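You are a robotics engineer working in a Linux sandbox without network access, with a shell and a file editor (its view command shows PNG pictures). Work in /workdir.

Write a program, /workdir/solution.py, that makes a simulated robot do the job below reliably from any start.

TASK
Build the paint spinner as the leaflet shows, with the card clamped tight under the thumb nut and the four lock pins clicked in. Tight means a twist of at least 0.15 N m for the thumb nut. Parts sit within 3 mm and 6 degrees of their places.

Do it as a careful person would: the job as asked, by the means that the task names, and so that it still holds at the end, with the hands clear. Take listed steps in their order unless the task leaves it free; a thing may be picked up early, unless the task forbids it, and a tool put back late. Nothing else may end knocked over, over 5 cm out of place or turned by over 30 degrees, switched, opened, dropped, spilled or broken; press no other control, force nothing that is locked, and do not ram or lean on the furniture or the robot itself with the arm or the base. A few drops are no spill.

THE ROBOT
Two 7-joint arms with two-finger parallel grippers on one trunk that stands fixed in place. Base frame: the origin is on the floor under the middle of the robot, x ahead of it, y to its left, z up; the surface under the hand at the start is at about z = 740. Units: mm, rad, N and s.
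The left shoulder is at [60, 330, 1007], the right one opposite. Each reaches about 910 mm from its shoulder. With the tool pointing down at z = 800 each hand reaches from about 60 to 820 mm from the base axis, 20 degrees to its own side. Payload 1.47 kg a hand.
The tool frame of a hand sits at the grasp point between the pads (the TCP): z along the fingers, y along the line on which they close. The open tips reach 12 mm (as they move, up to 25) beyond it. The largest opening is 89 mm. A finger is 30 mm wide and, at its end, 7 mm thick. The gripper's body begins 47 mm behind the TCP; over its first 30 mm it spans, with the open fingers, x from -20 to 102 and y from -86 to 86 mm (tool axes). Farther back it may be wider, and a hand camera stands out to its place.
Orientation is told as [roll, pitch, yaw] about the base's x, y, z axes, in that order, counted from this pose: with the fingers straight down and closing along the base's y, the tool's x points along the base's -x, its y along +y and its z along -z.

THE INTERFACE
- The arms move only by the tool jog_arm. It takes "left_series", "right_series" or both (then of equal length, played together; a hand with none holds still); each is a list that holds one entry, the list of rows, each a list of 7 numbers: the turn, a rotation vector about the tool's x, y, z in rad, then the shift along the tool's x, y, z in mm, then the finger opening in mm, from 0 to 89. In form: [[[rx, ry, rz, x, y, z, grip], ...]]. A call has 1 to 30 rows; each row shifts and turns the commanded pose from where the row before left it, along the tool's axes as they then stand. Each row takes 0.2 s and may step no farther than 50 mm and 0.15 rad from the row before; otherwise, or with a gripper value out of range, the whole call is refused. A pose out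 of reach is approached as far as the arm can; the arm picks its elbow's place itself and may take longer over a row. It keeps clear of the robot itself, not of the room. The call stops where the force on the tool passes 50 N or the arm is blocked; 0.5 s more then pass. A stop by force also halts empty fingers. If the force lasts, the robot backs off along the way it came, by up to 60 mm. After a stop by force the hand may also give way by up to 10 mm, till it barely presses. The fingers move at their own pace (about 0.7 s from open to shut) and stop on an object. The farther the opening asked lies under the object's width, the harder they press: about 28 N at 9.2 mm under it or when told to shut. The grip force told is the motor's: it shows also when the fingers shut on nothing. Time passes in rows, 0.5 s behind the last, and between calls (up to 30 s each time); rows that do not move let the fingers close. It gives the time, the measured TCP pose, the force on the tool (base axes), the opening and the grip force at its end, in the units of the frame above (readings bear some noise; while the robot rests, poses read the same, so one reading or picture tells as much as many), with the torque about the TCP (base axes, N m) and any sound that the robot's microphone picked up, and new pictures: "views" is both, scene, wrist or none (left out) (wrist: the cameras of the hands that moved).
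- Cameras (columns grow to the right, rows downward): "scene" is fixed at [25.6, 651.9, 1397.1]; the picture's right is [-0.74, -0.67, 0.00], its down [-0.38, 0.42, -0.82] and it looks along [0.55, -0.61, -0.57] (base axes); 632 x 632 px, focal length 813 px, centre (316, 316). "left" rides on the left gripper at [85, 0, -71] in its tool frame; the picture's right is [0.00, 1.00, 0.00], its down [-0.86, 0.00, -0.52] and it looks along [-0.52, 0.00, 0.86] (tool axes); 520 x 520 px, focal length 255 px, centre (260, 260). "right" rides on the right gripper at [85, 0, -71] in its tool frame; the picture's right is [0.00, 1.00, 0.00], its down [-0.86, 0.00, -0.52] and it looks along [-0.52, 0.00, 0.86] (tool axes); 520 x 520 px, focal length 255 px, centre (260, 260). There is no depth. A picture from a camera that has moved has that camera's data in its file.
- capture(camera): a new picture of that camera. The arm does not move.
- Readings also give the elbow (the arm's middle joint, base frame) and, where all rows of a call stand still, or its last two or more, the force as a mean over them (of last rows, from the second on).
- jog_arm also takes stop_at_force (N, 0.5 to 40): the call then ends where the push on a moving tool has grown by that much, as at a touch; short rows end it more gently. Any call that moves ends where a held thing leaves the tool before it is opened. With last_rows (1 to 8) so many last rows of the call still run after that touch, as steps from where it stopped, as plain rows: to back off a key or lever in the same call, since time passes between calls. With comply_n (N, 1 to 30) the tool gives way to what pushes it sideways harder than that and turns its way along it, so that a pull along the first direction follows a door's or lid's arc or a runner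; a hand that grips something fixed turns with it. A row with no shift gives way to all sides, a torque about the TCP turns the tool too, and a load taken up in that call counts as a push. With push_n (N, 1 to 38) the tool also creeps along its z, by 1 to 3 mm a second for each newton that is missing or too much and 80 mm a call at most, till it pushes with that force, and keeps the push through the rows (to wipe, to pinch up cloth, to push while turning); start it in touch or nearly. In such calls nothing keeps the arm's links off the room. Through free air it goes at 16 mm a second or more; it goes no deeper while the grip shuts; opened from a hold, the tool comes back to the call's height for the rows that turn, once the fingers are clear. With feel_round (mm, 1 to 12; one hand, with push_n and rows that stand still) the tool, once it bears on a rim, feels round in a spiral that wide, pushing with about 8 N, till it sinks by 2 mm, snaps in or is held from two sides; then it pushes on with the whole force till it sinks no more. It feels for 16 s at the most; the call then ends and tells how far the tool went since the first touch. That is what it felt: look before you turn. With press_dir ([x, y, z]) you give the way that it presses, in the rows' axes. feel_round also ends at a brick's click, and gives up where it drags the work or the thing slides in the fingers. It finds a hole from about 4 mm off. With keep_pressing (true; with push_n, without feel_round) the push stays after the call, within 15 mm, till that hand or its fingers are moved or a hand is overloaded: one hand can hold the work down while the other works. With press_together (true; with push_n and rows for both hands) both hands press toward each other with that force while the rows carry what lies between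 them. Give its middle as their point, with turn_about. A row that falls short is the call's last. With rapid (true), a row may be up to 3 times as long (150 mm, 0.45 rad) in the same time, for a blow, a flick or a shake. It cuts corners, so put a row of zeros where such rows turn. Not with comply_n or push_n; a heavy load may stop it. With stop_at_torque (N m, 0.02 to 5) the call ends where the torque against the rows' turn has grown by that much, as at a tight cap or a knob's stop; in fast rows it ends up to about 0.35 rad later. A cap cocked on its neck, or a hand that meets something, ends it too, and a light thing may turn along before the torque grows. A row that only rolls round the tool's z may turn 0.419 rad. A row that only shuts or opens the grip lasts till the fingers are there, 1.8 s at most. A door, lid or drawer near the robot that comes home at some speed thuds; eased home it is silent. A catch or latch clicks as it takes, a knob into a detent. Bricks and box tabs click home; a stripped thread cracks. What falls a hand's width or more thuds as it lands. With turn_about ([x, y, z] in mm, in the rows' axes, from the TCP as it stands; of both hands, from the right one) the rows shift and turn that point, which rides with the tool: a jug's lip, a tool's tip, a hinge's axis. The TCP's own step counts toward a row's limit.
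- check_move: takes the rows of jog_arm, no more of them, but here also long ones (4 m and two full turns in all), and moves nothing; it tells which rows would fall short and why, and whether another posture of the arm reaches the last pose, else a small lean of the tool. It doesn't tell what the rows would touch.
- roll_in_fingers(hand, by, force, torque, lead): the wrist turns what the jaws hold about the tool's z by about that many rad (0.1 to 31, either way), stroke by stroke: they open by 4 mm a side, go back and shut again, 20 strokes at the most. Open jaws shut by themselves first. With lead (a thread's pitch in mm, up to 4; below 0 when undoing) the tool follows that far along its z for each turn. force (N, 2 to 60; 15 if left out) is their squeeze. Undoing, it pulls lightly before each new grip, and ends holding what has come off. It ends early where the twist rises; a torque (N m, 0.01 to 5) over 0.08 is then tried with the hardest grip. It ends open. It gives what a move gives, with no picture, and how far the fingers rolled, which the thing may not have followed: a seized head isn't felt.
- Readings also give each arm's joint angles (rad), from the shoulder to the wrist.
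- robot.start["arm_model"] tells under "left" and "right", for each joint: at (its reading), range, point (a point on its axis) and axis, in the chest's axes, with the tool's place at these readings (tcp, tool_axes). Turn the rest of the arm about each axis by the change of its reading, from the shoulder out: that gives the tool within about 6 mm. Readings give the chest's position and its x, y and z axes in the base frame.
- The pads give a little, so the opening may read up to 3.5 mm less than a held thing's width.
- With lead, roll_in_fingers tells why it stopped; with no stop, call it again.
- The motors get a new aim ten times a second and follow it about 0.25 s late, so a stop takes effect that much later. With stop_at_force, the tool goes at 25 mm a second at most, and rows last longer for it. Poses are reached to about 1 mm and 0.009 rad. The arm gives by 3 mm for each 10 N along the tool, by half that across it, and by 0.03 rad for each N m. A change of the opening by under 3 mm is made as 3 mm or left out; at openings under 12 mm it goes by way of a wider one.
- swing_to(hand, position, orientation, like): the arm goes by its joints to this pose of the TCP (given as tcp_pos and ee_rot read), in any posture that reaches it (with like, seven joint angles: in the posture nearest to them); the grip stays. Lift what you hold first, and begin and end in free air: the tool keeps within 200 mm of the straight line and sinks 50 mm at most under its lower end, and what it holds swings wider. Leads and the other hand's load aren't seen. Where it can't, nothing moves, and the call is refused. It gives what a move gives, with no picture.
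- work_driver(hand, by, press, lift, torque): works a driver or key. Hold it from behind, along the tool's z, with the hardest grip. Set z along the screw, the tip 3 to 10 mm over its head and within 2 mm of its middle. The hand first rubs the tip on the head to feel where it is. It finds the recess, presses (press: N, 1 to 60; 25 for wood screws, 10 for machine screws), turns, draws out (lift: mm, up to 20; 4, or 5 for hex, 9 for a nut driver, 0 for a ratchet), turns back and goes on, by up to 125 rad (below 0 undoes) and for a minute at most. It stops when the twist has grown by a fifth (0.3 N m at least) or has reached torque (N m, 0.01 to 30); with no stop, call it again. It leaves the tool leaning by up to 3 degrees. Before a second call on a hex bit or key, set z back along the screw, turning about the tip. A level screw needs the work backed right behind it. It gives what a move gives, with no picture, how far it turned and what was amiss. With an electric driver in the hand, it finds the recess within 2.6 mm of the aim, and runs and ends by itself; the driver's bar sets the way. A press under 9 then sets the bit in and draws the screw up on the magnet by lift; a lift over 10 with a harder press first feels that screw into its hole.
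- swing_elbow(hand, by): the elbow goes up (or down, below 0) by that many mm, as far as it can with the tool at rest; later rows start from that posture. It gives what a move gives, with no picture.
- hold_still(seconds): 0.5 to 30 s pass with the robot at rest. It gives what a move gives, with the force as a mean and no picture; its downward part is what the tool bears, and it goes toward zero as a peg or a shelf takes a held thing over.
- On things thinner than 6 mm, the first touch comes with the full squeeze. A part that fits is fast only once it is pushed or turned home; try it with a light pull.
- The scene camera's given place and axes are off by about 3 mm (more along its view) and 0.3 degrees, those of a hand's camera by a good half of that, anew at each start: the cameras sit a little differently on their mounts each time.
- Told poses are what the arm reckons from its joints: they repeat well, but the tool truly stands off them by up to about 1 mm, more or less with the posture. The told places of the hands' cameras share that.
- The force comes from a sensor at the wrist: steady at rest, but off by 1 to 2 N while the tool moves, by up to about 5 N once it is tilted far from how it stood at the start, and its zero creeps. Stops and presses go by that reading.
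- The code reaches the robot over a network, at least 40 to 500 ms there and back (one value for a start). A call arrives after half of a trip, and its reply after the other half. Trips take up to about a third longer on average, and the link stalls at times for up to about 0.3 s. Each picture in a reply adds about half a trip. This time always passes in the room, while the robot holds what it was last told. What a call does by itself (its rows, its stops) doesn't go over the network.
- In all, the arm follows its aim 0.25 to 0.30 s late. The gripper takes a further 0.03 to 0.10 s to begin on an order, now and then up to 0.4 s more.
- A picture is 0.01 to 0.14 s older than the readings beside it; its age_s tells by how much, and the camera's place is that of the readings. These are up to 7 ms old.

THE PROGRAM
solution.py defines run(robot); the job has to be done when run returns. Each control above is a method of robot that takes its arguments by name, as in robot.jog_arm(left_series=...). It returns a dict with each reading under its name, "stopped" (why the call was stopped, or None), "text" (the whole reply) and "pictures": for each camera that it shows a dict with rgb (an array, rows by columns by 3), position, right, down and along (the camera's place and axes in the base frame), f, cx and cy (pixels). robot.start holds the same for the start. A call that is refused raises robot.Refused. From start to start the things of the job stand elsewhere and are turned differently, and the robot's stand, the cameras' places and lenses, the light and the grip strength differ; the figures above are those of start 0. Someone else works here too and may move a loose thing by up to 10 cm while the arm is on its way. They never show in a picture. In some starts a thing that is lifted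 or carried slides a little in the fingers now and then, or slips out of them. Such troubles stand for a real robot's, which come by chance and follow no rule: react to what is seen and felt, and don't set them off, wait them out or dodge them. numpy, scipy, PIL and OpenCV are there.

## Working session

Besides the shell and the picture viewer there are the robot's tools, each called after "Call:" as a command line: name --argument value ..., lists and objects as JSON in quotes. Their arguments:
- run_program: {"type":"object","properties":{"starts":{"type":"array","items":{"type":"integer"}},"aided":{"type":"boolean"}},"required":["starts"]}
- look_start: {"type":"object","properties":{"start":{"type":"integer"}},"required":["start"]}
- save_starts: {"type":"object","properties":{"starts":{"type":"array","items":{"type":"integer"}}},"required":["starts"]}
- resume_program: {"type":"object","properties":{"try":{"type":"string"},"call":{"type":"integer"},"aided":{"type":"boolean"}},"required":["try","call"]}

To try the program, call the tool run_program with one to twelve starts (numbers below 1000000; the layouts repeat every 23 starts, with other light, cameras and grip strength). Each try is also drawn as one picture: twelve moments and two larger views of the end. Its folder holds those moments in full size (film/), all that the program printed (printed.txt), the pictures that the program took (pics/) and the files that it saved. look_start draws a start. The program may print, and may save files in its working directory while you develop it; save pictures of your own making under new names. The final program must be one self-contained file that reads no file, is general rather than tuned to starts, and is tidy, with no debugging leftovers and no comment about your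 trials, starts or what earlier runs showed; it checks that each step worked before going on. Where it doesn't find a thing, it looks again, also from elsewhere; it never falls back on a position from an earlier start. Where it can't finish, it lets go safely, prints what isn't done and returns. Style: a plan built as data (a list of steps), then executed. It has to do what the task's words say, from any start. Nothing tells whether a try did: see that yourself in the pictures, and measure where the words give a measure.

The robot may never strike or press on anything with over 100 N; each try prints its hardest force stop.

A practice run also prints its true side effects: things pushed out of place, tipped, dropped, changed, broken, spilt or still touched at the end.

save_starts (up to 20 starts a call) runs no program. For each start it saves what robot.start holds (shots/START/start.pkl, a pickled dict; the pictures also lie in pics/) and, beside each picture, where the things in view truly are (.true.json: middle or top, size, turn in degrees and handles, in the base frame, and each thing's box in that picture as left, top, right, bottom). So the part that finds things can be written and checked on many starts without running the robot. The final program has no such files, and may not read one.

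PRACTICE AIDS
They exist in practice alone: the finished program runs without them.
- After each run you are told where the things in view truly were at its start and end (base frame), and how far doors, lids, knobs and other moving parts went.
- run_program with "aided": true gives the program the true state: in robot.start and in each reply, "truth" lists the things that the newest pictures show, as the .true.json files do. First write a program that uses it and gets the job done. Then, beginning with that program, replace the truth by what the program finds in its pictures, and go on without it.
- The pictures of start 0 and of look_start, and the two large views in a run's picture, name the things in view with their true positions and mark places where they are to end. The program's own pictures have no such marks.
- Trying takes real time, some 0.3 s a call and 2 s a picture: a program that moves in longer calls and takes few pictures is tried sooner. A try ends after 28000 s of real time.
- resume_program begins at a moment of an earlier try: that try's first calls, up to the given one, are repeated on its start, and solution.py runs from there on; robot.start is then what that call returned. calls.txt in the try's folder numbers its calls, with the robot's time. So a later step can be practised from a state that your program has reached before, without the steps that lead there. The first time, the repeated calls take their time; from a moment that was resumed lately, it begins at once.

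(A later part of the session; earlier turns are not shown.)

```bash
cd /workdir; ls dev | head -80; wc -l dev/p*.py; cat dev/ed.py
```

```text
_e.py
_t.py
_v.py
ba.py
ds.py
e1.py
e10.py
e11.py
e12.py
e13.py
e14.py
e15.py
e2.py
e3.py
e4.py
e5.py
e6.py
e7.py
e8.py
e9.py
ed.py
harness.py
lib0.py
mk.py
mk.sh
mk_mask.py
model0.py
mont.py
off.py
ov.py
p1_motion.py
p2_hand.py
p3_shapes.py
p4_vision.py
p5_bench.py
p6_handling.py
p7_build.py
showlog.py
t_audit.py
t_audit2.py
t_ba1.py
t_ba2.py
t_bear.py
t_bear2.py
t_boss.py
t_cal.py
t_cam.py
t_cam2.py
t_chk.py
t_col.py
t_dist.py
t_edge.py
t_edge2.py
t_el2.py
t_elbow.py
t_fing.py
t_fing2.py
t_fs.py
t_kin.py
t_load.py
t_mis.py
t_mis2.py
t_mis3.py
t_mis4.py
t_nut.py
t_off.py
t_pin.py
t_pin2.py
t_pin3.py
t_pins.py
t_red.py
t_ref.py
t_ring.py
t_ring2.py
t_room.py
t_site.py
t_site2.py
t_slide.py
t_slip.py
t_slips.py
   187 dev/p1_motion.py
   272 dev/p2_hand.py
   179 dev/p3_shapes.py
   311 dev/p4_vision.py
   235 dev/p5_bench.py
   482 dev/p6_handling.py
   682 dev/p7_build.py
  2348 total
def sub(f,a,b):
    f='/workdir/dev/'+f; s=open(f).read(); assert s.count(a)==1,(f,a,s.count(a)); open(f,'w').write(s.replace(a,b))
def between(f,a,b,new):
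    f='/workdir/dev/'+f; s=open(f).read(); assert s.count(a)==1,(f,a,s.count(a)); i=s.index(a); j=s.index(b,i) if b else len(s); open(f,'w').write(s[:i]+new+s[j:])
P1,P2,P3,P4,P5,P6,P7='p1_motion.py p2_hand.py p3_shapes.py p4_vision.py p5_bench.py p6_handling.py p7_build.py'.split()
```

```bash
cd /workdir; cat dev/p7_build.py
```

```text
# ---------------------------------------------------------------- building the spinner

SITE_RADIUS = 105.0
THREAD_LEAD, NUT_DOWN = 1.75, 62.2
STROKE = 5.4
LOOSE, TIGHT_ENOUGH, TIGHT = 0.07, 0.175, 0.2
OFF_WALL = 8.0
HARDEST_PUSH = 44.0
HAND_OVER = vec(490, 0, 915)
OVERHANGS = (TABLE + 20.5, TABLE + 44.5)
LUGS = {"far left": rad(45), "far right": rad(-45), "near left": rad(135), "near right": rad(-135)}
PIN_PROBES = [np.zeros(3), *(1.8 * heading(rad(angle)) for angle in (90, 0, -90, 180))]
OPPOSITE = dict(zip(LUGS, reversed(LUGS)))


def card_grasps(hands, card):
    """Flat grasps with one finger under the card's edge where it stands out from its rest."""
    part, dip, stances = PARTS["card"], rad(34), []
    for hand, toward, sign in itertools.product(hands, COMPASS, (1, -1)):
        rot, way = flat_axes(toward, dip, sign), heading(toward)
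        edge = card.p - 51.5 * way - UP
        p = (edge + rot[:, 2] * (15.5 - tip_reach(part.opening)) +
             (math.sin(dip) * way + math.cos(dip) * UP) * part.opening / 2)
        stances.append(Stance(hand, p, rot, part.opening, 15 * hand.outward * way[1], -22 * way))
    return stances


def brake_stances(hands, card):
    """Flat poses in which a shut fingertip bears on the card near its edge."""
    dip, stances = rad(16), []
    for hand, toward, sign in itertools.product(hands, COMPASS, (1, -1)):
        rot, way = flat_axes(toward, dip, sign), heading(toward)
        p = (card.p + 1.2 * UP - 44.5 * way - rot[:, 2] * tip_reach(0) +
             (math.sin(dip) * way + math.cos(dip) * UP) * 6.5)
        if hand.outward * way[1] < -0.5:
            stances.append(Stance(hand, p, rot, 0, 15 * hand.outward * way[1], 12 * UP - 30 * way))
    return stances


def sweeps(hands, thing, middle):
    """Slanting poses beside a thing under the spinner's rim, each with a stroke that sweeps it out."""
    inward, strokes = azimuth_of(middle - thing.p), {}
    for hand, skew, sign, dip, side, beyond in itertools.product(
            hands, (0, 20, -20, 40, -40, 60, -60), (1, -1), (rad(37), rad(50)), (1, -1), (4.5, 0.5, -3)):
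        rot, way = flat_axes(inward + rad(skew), dip, sign), heading(inward + rad(skew))
        along = side * np.cross(UP, way)
        tip = (vec(*thing.p[:2], TABLE + 3 + 7 * math.cos(dip)) + beyond * way -
               (thing.shape.radius + 20) * along)
        if length((thing.p + 70 * along - middle)[:2]) > 92:
            strokes[Stance(hand, tip - tip_reach(0) * rot[:, 2], rot, 0, 20 - 4 * beyond,
                           -45 / math.cos(dip) * rot[:, 2])] = 75 * along
    return strokes


class Builder(Worker):
    """The steps of the job."""

    def __init__(self, robot):
        super().__init__(robot)
        self.site = None

    def seat_of(self, kind, turned=0.0):
        """A part where it belongs on the spinner."""
        tub = self.bench.part("tub") or self.bench.part("base")
        middle = tub if kind == "collar" else self.bench.part("base")
        return Thing(kind, vec(*middle.p[:2], TABLE + PARTS[kind].seat), spin(tub.yaw + turned))

    def watch_spinner(self, hand):
        """Looks at the spinner, and at the load if there is one."""
        other = hand.other
        view = hand.look().behind([gripper_at(other.p, other.rot, other.opening)], grow=4)
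        if hand.load:
            self.check_load(hand, view)
        if not self.bench.follow_spinner(view):
            raise Trouble("the spinner is not to be seen")
        return view

    def confirm(self, view, goal):
        """Checks that a view shows a part at its goal, and counts it to the spinner."""
        seen = fit([view], goal, (3, 3, 2, 0.03, 0.03, 0.05), (8, 5, 3, 2, 2))
        if seen.quality < 0.35:
            raise Trouble(f"the {goal.kind} is not to be seen on the spinner")
        sideways, upward = seen.distance(goal.p), abs(seen.p[2] - goal.p[2])
        if (sideways > 3 or upward > max(4, 0.35 * PARTS[goal.kind].entry) or seen.tilt > rad(4)
                or goal.kind == "collar" and abs(wrap(seen.yaw - goal.yaw)) > rad(1.8)):
            self.bench.things.append(seen)
            raise Trouble(f"the {goal.kind} does not sit right")
        level = fit([view], goal.at(vec(*seen.p[:2], goal.p[2])), reaches=(3, 2, 2))
        self.bench.built.append(level)

    # ---- getting ready

    def survey(self):
        for hand in self.hands:
            hand.move(*outlook(hand, *OUTLOOKS[0]))
        views = []
        for hand in self.hands:
            hand.align_camera([outlook(hand, 640, y, 1020, 28) for y in (340, 260)])
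            for place in OUTLOOKS[::-1]:
                hand.move(*outlook(hand, *place))
                views.append(hand.look())
        self.bench.low, self.bench.high = table_extent(views)
        leaflet = find_leaflet(views, self.bench.on_table)
        if leaflet is None:
            raise Trouble("the leaflet is not to be seen")
        self.bench.things = [leaflet]
        self.bench.review(views)
        for kind in ("pin holder", "card", "base"):
            self.find(kind)

    def site_cost(self, p):
        """How awkward it is to build at a place; None if the spinner can't stand there."""
        stretch = max(hand.chain.stretch(p + vec(lug, lug * hand.outward, 100), FINGERS_DOWN)
                      for hand in self.hands for lug in (0, 63))
        edge = p[0] - self.bench.low[0]
        if stretch > FULL_STRETCH or edge < 66:
            return None
        cost = strain(stretch) + 0.1 * abs(p[1]) + 0.6 * max(0.0, 100 - edge)
        for thing in self.bench.things:
            gap = distance_to(thing, p)
            if thing.kind in MOVABLE:
                cost += 20 * (gap < SITE_RADIUS and thing.kind != "base")
            elif thing.kind in ("card", "leaflet"):
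                lugs_gap = min(distance_to(thing, p + HOLE_RADIUS * heading(a)) for a in LUGS.values())
                if gap < 78 or lugs_gap < 20:
                    return None
                cost += max(0.0, 100 - gap)
            elif gap < 64:
                return None
            else:
                cost += 0.5 * max(0.0, 72 - gap)
        return cost

    def best_site(self):
        """The place for the spinner that both hands reach and that needs least clearing."""
        places = [vec(x, y, TABLE) for x in range(440, 700, 5) for y in range(-260, 261, 10)]
        sites = [(cost, p) for p in places if (cost := self.site_cost(p)) is not None]
        if not sites:
            raise Trouble("there is no room to build")
        return min(sites, key=lambda site: site[0])[1]

    def choose_site(self):
        """Settles on a site after a closer look at what stands round it."""
        site = self.best_site()
        hand = self.hands[int(site[1] < 0)]
        self.park(hand.other)
        self.travel(hand, site + vec(-110, 0, 150), tool_axes(0.0))
        self.bench.measure_around(hand.look(), Thing("base", site))
        self.site = self.best_site()

    def is_in_the_way(self, thing, site, margin):
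        """Whether a thing lies on the site, or where the spinner will keep the hands from it."""
        gap, height = distance_to(thing, site), min(90.0, PARTS[thing.kind].seat + 35)
        if not margin < gap < 260:
            return gap <= margin
        spinner = Thing("spinner", site, shape=Shape("dark", [prism(circle(margin - 18), 0, height)]))
        fixed, stances = self.bench.fixed(), grasps(self.hands, thing)
        return (not choose(stances, self.bench.relief([spinner, *fixed]), stretch=EASY_STRETCH)
                and choose(stances, self.bench.relief(fixed)) is not None)

    def clear_site(self, but):
        base = self.bench.part("base")
        site, margin = (base.p, SITE_RADIUS - 12) if base else (self.site, SITE_RADIUS)
        self.keep_free = [Thing("site", site, shape=Shape("dark", [prism(circle(135), 0, 90)]))]
        for thing in sorted(self.bench.things, key=lambda thing: -thing.shape.whole.top):
            if (thing.kind in MOVABLE and thing.kind != but and thing in self.bench.things
                    and self.is_in_the_way(thing, site, margin)):
                self.set_aside(thing)

    # ---- the parts, bottom up

    def place_base(self):
        self.clear_site(but="base")
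        hand = self.take(self.find("base"))
        stances = placings(hand, "base", self.site, step=QUARTER)
        base = self.set_down(hand, choose(stances, self.bench.relief()))
        self.sight(hand, base)
        if base.distance(self.site) > 8:
            raise Trouble("the base is not on its place")
        self.bench.things.remove(base)
        self.bench.built.append(base)

    def seat(self, kind):
        """Puts a part that is held from above on the spinner."""
        if kind == "tub":
            self.clear_site(but="tub")
        hand = self.take_for(self.find(kind), grasps if kind in RINGS else upright_grasps, self.hands)
        part, goal = PARTS[kind], self.seat_of(kind)
        stance = choose(placings(hand, kind, goal.p, goal.yaw, step=goal.shape.period or rad(15), lift=60),
                        self.bench.relief(self.bench.things))
        if not stance:
            raise Trouble(f"the {hand.side} hand can't bring the {kind} to the spinner")
        turned = stance.goal.yaw - goal.yaw
        aside = 2 * level_part(stance.goal.p - stance.p) if goal.shape.period else np.zeros(3)
        self.travel(hand, stance.p + aside + (part.entry + 45) * UP, stance.rot)
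        self.watch_spinner(hand)
        p, rot = hand.pose_for(self.seat_of(kind, turned))
        self.travel(hand, p + (part.entry + 45) * UP, rot)
        hand.move(p + (part.entry + 8) * UP, pace=15.0)
        self.check_load(hand, hand.look())
        self.lower_in(hand, self.seat_of(kind, turned), part.entry, min(3.5, part.entry / 2))
        self.let_go(hand, 45 * UP)
        view = hand.look() if goal.shape.period else self.watch_spinner(hand)
        self.confirm(view, self.seat_of(kind, turned))

    def take_card(self, hand):
        card = self.find("card")
        self.inspect(hand, card)
        stance = self.make_way(card_grasps([hand], card), but=[card, *self.bench.of("card rest")])
        hand.grip = stance.opening
        self.travel(hand, stance.p + stance.way_in + 12 * UP, stance.rot)
        hand.move(stance.p + stance.way_in, pace=4.0, stop_at_force=4.0)
        hand.settle(stance.p + stance.way_in, stance.rot)
        seen = fit([hand.look()], card, (30, 30, 2, 0, 0, 0), (12, 6, 3, 2))
        if seen.quality < 0.3 or seen.distance(card.p) > 10:
            raise Trouble("the card is not where it was")
        for raised in (0.0, 0.5, 1.0):
            hand.move(stance.p + raised * UP, pace=3.0, stop_at_force=3.0)
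            if length(hand.p - stance.p) < 7:
                break
        else:
            hand.move(stance.p + stance.way_in, pace=3.0)
            raise Trouble("the fingers met something at the card")
        hand.set_grip(0)
        start, rot = hand.aim, hand.aim_rot
        level = unit(np.cross(rot[:, 2], UP))
        hand.play([(start + 28 * t * UP, turn(level * rad(16) * t) @ rot) for t in np.linspace(0.1, 1, 10)])
        hand.shift(50 * UP)
        hand.move(hand.aim + 12 * UP + 25 * level_part(rot[:, 2]), turn(level * rad(8)) @ hand.aim_rot)
        hand.load, hand.load_width = card_in_fingers(rot), 0.0
        self.bench.things.remove(card)

    def place_card(self):
        """One hand threads the card on the stud while the other's camera guides it."""
        hand = next((hand for hand in self.hands if hand.load), None)
        if hand is None:
            card = self.find("card")
            hand = self.make_way(card_grasps(self.hands, card), but=[card, *self.bench.of("card rest")]).hand
            self.take_card(hand)
        viewer, goal = hand.other, self.seat_of("card")
        stances = []
        for toward, sign in itertools.product(COMPASS, (1, -1)):
            rot = flat_axes(toward, rad(10), sign)
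            if rot[2] @ hand.load.rot[:, 2] > 0 and hand.outward * math.sin(toward) < -0.5:
                stances.append(Stance(hand, goal.p - rot @ hand.load.p, rot, 13,
                                      15 * hand.outward * math.sin(toward), 40 * UP))
        stance = self.make_way(stances, but=self.bench.built)
        way = unit(level_part(stance.rot[:, 2]))
        rot = tool_axes(azimuth_of(-way), rad(25))
        self.park(viewer)
        self.travel(hand, stance.p - 110 * way + 45 * UP, stance.rot)
        viewer.grip = 0.0
        self.travel(viewer, vec(*goal.p[:2], TABLE + 240) + 45 * way - rot @ viewer.mount, rot)
        view = self.watch_spinner(viewer)
        platter = fit([view.behind([hand.held()])], self.bench.part("platter"))
        goal.p[:2] = platter.p[:2]
        hand.move(goal.p - stance.rot @ hand.load.p + 45 * UP)
        for _ in range(2):
            hand.settle(goal.p - stance.rot @ hand.load.p + 26 * UP, stance.rot)
            view = viewer.look().behind([gripper_at(hand.p, hand.rot, 0)], grow=5)
            seen = fit([view], hand.held(), (6, 6, 3, 0.05, 0.05, 0.05), (16, 8, 4, 2, 2))
            if seen.quality < 0.4:
                hand.load = None
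                raise Trouble("the card is not in the fingers")
            hand.hold(seen)
        self.lower_in(hand, goal.at(goal.p + 6 * UP, stance.rot @ hand.load.rot), 13.0, 8.0, force=2.0)
        hand.shift(4 * UP, pace=2.0)
        self.let_go(hand, -30 * way, pace=2.5)
        hand.shift(-20 * way + 40 * UP)
        self.confirm(viewer.look(), goal)

    def watch_nut(self, hand):
        """Measures the nut on the stud, and gives it."""
        view, nut = self.watch_spinner(hand), self.bench.part("nut")
        height = fit([view], nut, (0.3, 0.3, 8, 0, 0, 0), (12, 6, 3, 2)).p[2]
        height = next((end for end in (TABLE + NUT_DOWN, TABLE + PARTS["nut"].seat)
                       if abs(end - height) < 3.5), height)
        seen = fit([view], nut.at(vec(*nut.p[:2], height)), reaches=(4, 2, 2))
        if seen.quality < 0.35:
            raise Trouble("the nut is not to be seen on the stud")
        nut.p = seen.p
        return nut

    def tighten_nut(self):
        """One hand keeps the platter from spinning while the other screws the nut down."""
        brake = self.make_way(brake_stances(self.hands, self.bench.part("card")), but=self.bench.built)
        holder, turner = brake.hand, brake.hand.other
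        self.park(turner)
        holder.grip, turner.grip = 0.0, 40.0
        self.travel(holder, brake.p + brake.way_in, brake.rot)
        self.travel(turner, self.bench.part("nut").p + 60 * UP, tool_axes(0.0))
        card = self.bench.part("card")
        brake.p = brake.p - card.p
        nut = self.watch_nut(turner)
        brake.p = brake.p + card.p
        holder.move(brake.p + brake.way_in)
        holder.move(brake.p + 5 * UP, pace=6.0, stop_at_force=4.0)
        twist = 0.0
        for push in (9.0, 11.0, 13.0, 15.0):
            if twist < LOOSE:
                self.run_down(turner, brake, nut)
< truncated lines 304-350 >
...ists) < (14 if max(twists) > LOOSE else 7) and min(twists[-2:]) < TIGHT:
            turner.roll(0.08 if twists[-1] < 0.11 else 0.05)
            turner.rest()
            twists.append(turner.read("wrist_torque")[2] - slack)
        brake.hand.shift(18 * UP)
        brake.hand.take_over()
        brake.hand.move(brake.p + 5 * UP)
        turner.settle(middle, turner.aim_rot)
        turner.set_grip(40)
        return max(map(min, twists, twists[1:]))

    # ---- the lock pins

    def hole(self, lug):
        """A lug's hole, and the tool axes with which fingers fit beside the collar's wall there."""
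        collar = self.bench.part("collar")
        azimuth = LUGS[lug] + wrap(collar.yaw, QUARTER)
        spared = np.clip(np.clip(azimuth, -2.05, 2.05) - azimuth, -0.3, 0.3)
        return (vec(*collar.p[:2], TABLE + PARTS["pin"].seat) + HOLE_RADIUS * heading(azimuth),
                tool_axes(azimuth + spared))

    def pin_in(self, lug):
        hole = self.hole(lug)[0]
        return next((thing for thing in self.bench.built
                     if thing.kind == "pin" and thing.distance(hole) < 10), None)

    def fetch_pin(self, hand):
        """Takes a pin by its shank, first bringing one into the hand's reach if need be."""
        self.find("pin")
        for ways, hands in ((shank_grasps, [hand]), (grasps, self.hands)):
            stances = {stance: pin for pin in self.bench.of("pin") for stance in ways(hands, pin)}
            stance = choose(stances, self.bench.relief(self.bench.fixed()))
            if stance:
                return self.take_for(stances[stance], shank_grasps, [hand])
        pin = self.find("pin")
        self.inspect(self.hands[int(pin.p[1] < 0)], pin)
        raise Trouble("no hand can get at a pin")

    def meeting_place(self, axes):
        """Where hands with these tool axes can meet: over a free patch far from the edge, if they can."""
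        pin, collar, relief = self.bench.loads()[0], self.bench.part("collar"), self.bench.relief()

        def cost(p, room):
            crosses = min(map(collar.distance, np.linspace(pin.p, p, 10))) < 85
            near_edge = max(0.0, 190 - (p[0] - self.bench.low[0]))
            return max(0.0, 70 - room) + 0.15 * pin.distance(p) + 60 * crosses + 0.6 * near_edge

        places = [(vec(x, y, HAND_OVER[2] - 50), room)
                  for (x, y), room in self.bench.free_spots(0.0, self.keep_free)
                  if abs(y) < 250 and 440 < x < 640]
        for p, _ in sorted(places, key=lambda place: cost(*place)):
            stances = [Stance(hand, p - 20 * rot[:, 2], rot, 26, way_in=vec(-70, 0, 0) - 35 * rot[:, 2])
                       for hand, rot in axes.items()]
            if all(choose([stance], relief, stretch=0.92) for stance in stances):
                return p
        return HAND_OVER

    def pass_pin(self, giver):
        """Hands a pin over, so that the other hand holds it by its head, shank ahead."""
        taker, outward = giver.other, giver.outward * QUARTER
        axes = {giver: tool_axes(np.sign(giver.load.rot[0, 0]) * outward, rad(45), -outward),
                taker: tool_axes(0.0, rad(45), outward)}
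        place = self.meeting_place(axes)
        for at, rot in ((place - 75 * UP, giver.aim_rot), (place, axes[giver])):
            self.travel(giver, at - rot @ giver.load.p, rot)
        self.check_load(giver, giver.look())
        pin = giver.held()

        def pose(back=0.0, aside=0.0):
            rot = turn_between(axes[taker][:, 2], pin.rot[:, 0]) @ axes[taker]
            return pin.p + rot @ vec(OFF_WALL - aside, 0, -2.3 - tip_reach(13) - back), rot

        taker.grip = 26.0
        self.travel(taker, *pose(35, 70))
        views = [taker.look()]
        taker.move(*pose(25))
        views.append(taker.look())
        pin = fit(views, pin, (4, 4, 4, 0.03, 0.03, 0.03), (12, 6, 3, 2, 2))
        if pin.quality < 0.35:
            raise Trouble("the pin is not to be seen in the other hand")
        taker.move(*pose(12), pace=8.0)
        if taker.move(*pose(), pace=3.0, stop_at_force=4.0):
            raise Trouble("the fingers met something at the pin")
        taker.settle(*pose())
        if abs(taker.set_grip(0) - 13) > 2.5:
            taker.set_grip(26)
            taker.move(*pose(35))
            raise Trouble("the fingers missed the pin's head")
        self.let_go(giver)
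        self.note_load(taker, pin)
        self.park(giver)

    def touch_lug(self, hand, lug):
        """Sets shut fingertips on a lug, or on the pin in it, ready to push."""
        hole, rot = self.hole(lug)
        offset = OFF_WALL * rot[:, 0] + tip_reach(0) * UP
        hand.grip = 22.0
        if not hand.is_at(hole + offset + 40 * UP, rot, within=15):
            self.travel(hand, hole + offset + 40 * UP, rot)
        view, pin = self.watch_spinner(hand), self.pin_in(lug)
        top = self.hole(lug)[0]
        if pin:
            seen = fit([view], pin, (1, 1, 2, 0.02, 0.02, 0), (8, 5, 3, 2, 2))
            if seen.quality < 0.3:
                self.bench.built.remove(pin)
                raise Trouble(f"the {lug} pin is not in its hole")
            top = vec(*top[:2], pin.p[2] + PIN_HEAD)
        hand.set_grip(0)
        hand.settle(top + offset + 3 * UP, rot)
        push = Push(hand)
        if not hand.shift(-8 * UP, pace=0.5, stop_at_force=1.5):
            raise Trouble(f"the fingers missed the {lug} lug")
        return push

    def bear_down(self, push, brace, force, lowest):
        """Pushes till a force, a height or a snap, the brace keeping the tub from tipping.

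        Gives how far the hand sank under load.
        """
        loaded = []
        for _ in range(28):
            now = push.force[2]
            if now > 2.5:
                loaded.append(push.hand.p[2])
            if now > force:
                break
            reply = self.rig.move_together({push.hand: push.aim_for(now + (4 if 1 < now < 38 else 2.5)),
                                            brace.hand: brace.aim_for(0.5 * now + 2.5)})
            if "snap" in reply["text"] or push.hand.p[2] < lowest:
                return PIN_SHANK
            if reply["stopped"]:
                break
        return loaded[0] - push.hand.p[2] if loaded else 0.0

    def ease_off(self, *pushes):
        self.rig.move_together({push.hand: (push.hand.p, push.rot) for push in pushes})

    def line_up(self, hand, lug):
        """Nudges the collar by its wall, from one side or the other, till a lug's two holes line up."""
        def mismatch():
            view = self.watch_spinner(hand)
            hole = self.hole(lug)[0]
            return self.bench.mismatch(view, hole) @ unit(level_part(hole - collar.p))

        collar = self.bench.part("collar")
        first = mismatch()
        if abs(first) < 0.8:
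            return
        pusher = hand if first < 0 else hand.other
        if pusher is not hand:
            hole, rot = self.hole(OPPOSITE[lug])
            self.travel(pusher, hole + OFF_WALL * rot[:, 0] + 40 * UP, rot)
        points = gripper_points(round(pusher.opening)) @ pusher.rot.T + pusher.p - collar.p
        gap = np.linalg.norm(points[points[:, 2] < collar.shape.top, :2], axis=1).min() - COLLAR_RADIUS
        home, inward = pusher.aim, unit(level_part(collar.p - pusher.p))
        for reach in gap + np.arange(0, 4.5, 0.7):
            pusher.move(home + reach * inward, pace=2.0)
            if mismatch() * np.sign(first) < 0.45:
                break
        pusher.move(home)

    def stand_pin(self, hand, lug):
        """Starts the pin that a hand holds in a lug's hole; gives the brace on the opposite lug."""
        def pose():
            hole, rot = self.hole(lug)
            axes = rot @ hand.load.rot
            return hand.pose_for(Thing("pin", hole, turn_between(axes[:, 0], -UP) @ axes))

        p, rot = pose()
        self.travel(hand, p + 55 * UP, rot)
        self.watch_spinner(hand)
        hand.move(pose()[0] + 20 * UP, pace=12.0)
        if sum(thing.kind == "pin" for thing in self.bench.built) < 2:
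            self.line_up(hand, lug)
        brace = self.touch_lug(hand.other, OPPOSITE[lug])
        view = self.watch_spinner(hand)
        p, rot = pose()
        aside = self.bench.mismatch(view, self.hole(lug)[0])
        hand.settle(p + unit(aside) * min(0.6 * length(aside), 0.7) + (PIN_SHANK + 2) * UP, rot, within=0.5)
        push, lowest = Push(hand), p[2] + 2.5
        for spot in [push.spot, *(p + aside + rot @ offset for offset in PIN_PROBES)]:
            push.slide_to(spot)
            sunk = self.bear_down(push, brace, 15.5, lowest)
            if 1.6 < sunk < PIN_SHANK:
                sunk += self.bear_down(push, brace, 19.0, lowest)
            self.ease_off(push, brace)
            self.feel_load(hand)
            if sunk > 2.7 and hand.p[2] < p[2] + PIN_SHANK - 3.0:
                self.bench.built.append(self.let_go(hand, 30 * UP))
                return brace
        for each in self.hands:
            each.shift(40 * UP)
        raise Trouble("the pin does not go in")

    def lock(self, lug):
        """Puts a pin in a lug and presses it till it clicks."""
        hand, snaps = self.hands[SIDES.index(lug.split()[1])], self.rig.snaps
        if self.pin_in(lug):
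            brace = self.touch_lug(hand.other, OPPOSITE[lug])
        else:
            if not hand.load:
                self.pass_pin(self.fetch_pin(hand.other))
            brace = self.stand_pin(hand, lug)
        push = self.touch_lug(hand, lug)
        pin, home = self.pin_in(lug), self.hole(lug)[0][2]
        force = HARDEST_PUSH if self.rig.snaps == snaps else 8.0
        self.bear_down(push, brace, force, home + PIN_HEAD + tip_reach(0) - 1.5)
        self.ease_off(push, brace)
        pin.p[2] = max(home, hand.p[2] - tip_reach(0) - PIN_HEAD)
        for each in self.hands:
            each.shift(40 * UP)
        if pin.p[2] > home + 2.7:
            raise Trouble("the pin has not clicked in")

    # ---- after troubles, and at the end

    def sweep_out(self, thing):
        """Brings a small thing out from under the spinner's rim, if no hand can get at it there."""
        if choose(grasps(self.hands, thing), self.bench.relief(self.bench.fixed())):
            return
        layers = [self.bench.relief(self.bench.all([thing]), below=z) for z in (*OVERHANGS, np.inf)]
        strokes = sweeps(self.hands, thing, self.bench.part("tub").p)

        def is_free(stance):
            way_in, stroke = stance.way_in, strokes[stance]
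            path = [*np.outer(np.linspace(0, 1, 6), stroke), way_in / 2, way_in, way_in + stroke]
            return all(relief.room(points[np.searchsorted(OVERHANGS, points[:, 2]) == layer])
                       for points in (stance.points() + step for step in path)
                       for layer, relief in enumerate(layers))

        stance = next(filter(is_free, ranked(strokes, layers[0])), None)
        if not stance:
            return
        hand = stance.hand
        self.park(hand.other)
        hand.grip = 0.0
        self.travel(hand, stance.p + stance.way_in, stance.rot)
        hand.settle(stance.p + stance.way_in, stance.rot, within=1.0)
        if not hand.move(stance.p, pace=4.0, stop_at_force=3.0):
            hand.shift(strokes[stance], pace=4.0, stop_at_force=4.0)
        hand.shift(stance.way_in, pace=8.0)
        self.bench.things.remove(thing)
        self.look_over(hand, thing.p)

    def recover(self):
        """Frees the hands after a step went wrong; what can't be put down as it lay stays in them."""
        self.in_the_works, fallen = [], []
        for hand in self.hands:
            hand.take_over()
            if hand.has_lost_load:
                fallen.append((hand, hand.held().p))
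                hand.load = None
            if not hand.load and hand.opening > hand.grip + 2:
                hand.set_grip(min(hand.opening + 10, WIDE_OPEN))
        for hand, p in fallen:
            self.park(hand.other)
            self.look_over(hand, p)
        for hand in self.hands:
            if hand.load and hand.load.rot[2, 2] < -0.5:
                self.park(hand.other)
                self.put_aside(hand)
            if hand.twisted and not hand.load and self.site is not None:
                self.park(hand)
        if not self.bench.loads():
            tub = self.bench.part("tub")
            for thing in [thing for thing in self.bench.things if thing.shape.radius < 20]:
                if tub and 60 < thing.distance(tub.p) < 110 and thing.p[2] < TABLE + 10:
                    self.sweep_out(thing)
            for thing in self.upset():
                self.lay_down(self.take(thing, steep_grasps))

    def give_up(self):
        """Puts down what the hands hold and takes them away, as far as that works."""
        with reported():
            self.recover()
        for hand in self.hands:
            if hand.load:
                with reported():
                    self.lay_down(hand)
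        with reported():
            self.withdraw()

    def withdraw(self):
        for hand in self.hands:
            self.park(hand)
        for hand in self.hands:
            self.travel(hand, *outlook(hand, 430, 160, 1020, 0))


def card_in_fingers(rot):
    """The card in the tool frame after a flat grasp with these tool axes."""
    up = vec(0, np.sign(rot[2, 1]), 0)
    return Thing("card", vec(0, 0, 60) - 0.6 * up, turn_between(UP, up))


# ---------------------------------------------------------------- the plan

Step = namedtuple("Step", "name action arguments")
PLAN = [
    Step("look over the table", Builder.survey, ()),
    Step("choose a place to build", Builder.choose_site, ()),
    Step("stand the base there", Builder.place_base, ()),
    Step("put the drip tub on the boss", Builder.seat, ("tub",)),
    Step("put the bearing on the spindle", Builder.seat, ("bearing",)),
    Step("put the platter on the bearing", Builder.seat, ("platter",)),
    Step("put the card on the stud", Builder.place_card, ()),
    Step("put the thumb nut on the stud", Builder.seat, ("nut",)),
    Step("tighten the thumb nut", Builder.tighten_nut, ()),
    Step("put the splash collar on the tub", Builder.seat, ("collar",)),
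    *(Step(f"click a pin into the {lug} lug", Builder.lock, (lug,)) for lug in LUGS),
    Step("take the hands away", Builder.withdraw, ()),
]
ATTEMPTS = 8


def carry_out(builder, step):
    """Does a step, trying again after troubles; tells whether it worked."""
    for _ in range(ATTEMPTS):
        with reported(f"{step.name}: "):
            builder.recover()
            step.action(builder, *step.arguments)
            return True
    return False


def run(robot):
    builder = Builder(robot)
    for index, step in enumerate(PLAN):
        if not carry_out(builder, step):
            builder.give_up()
            print("Not done:", "; ".join(step.name for step in PLAN[index:]))
            return
    print("The paint spinner is built.")
```

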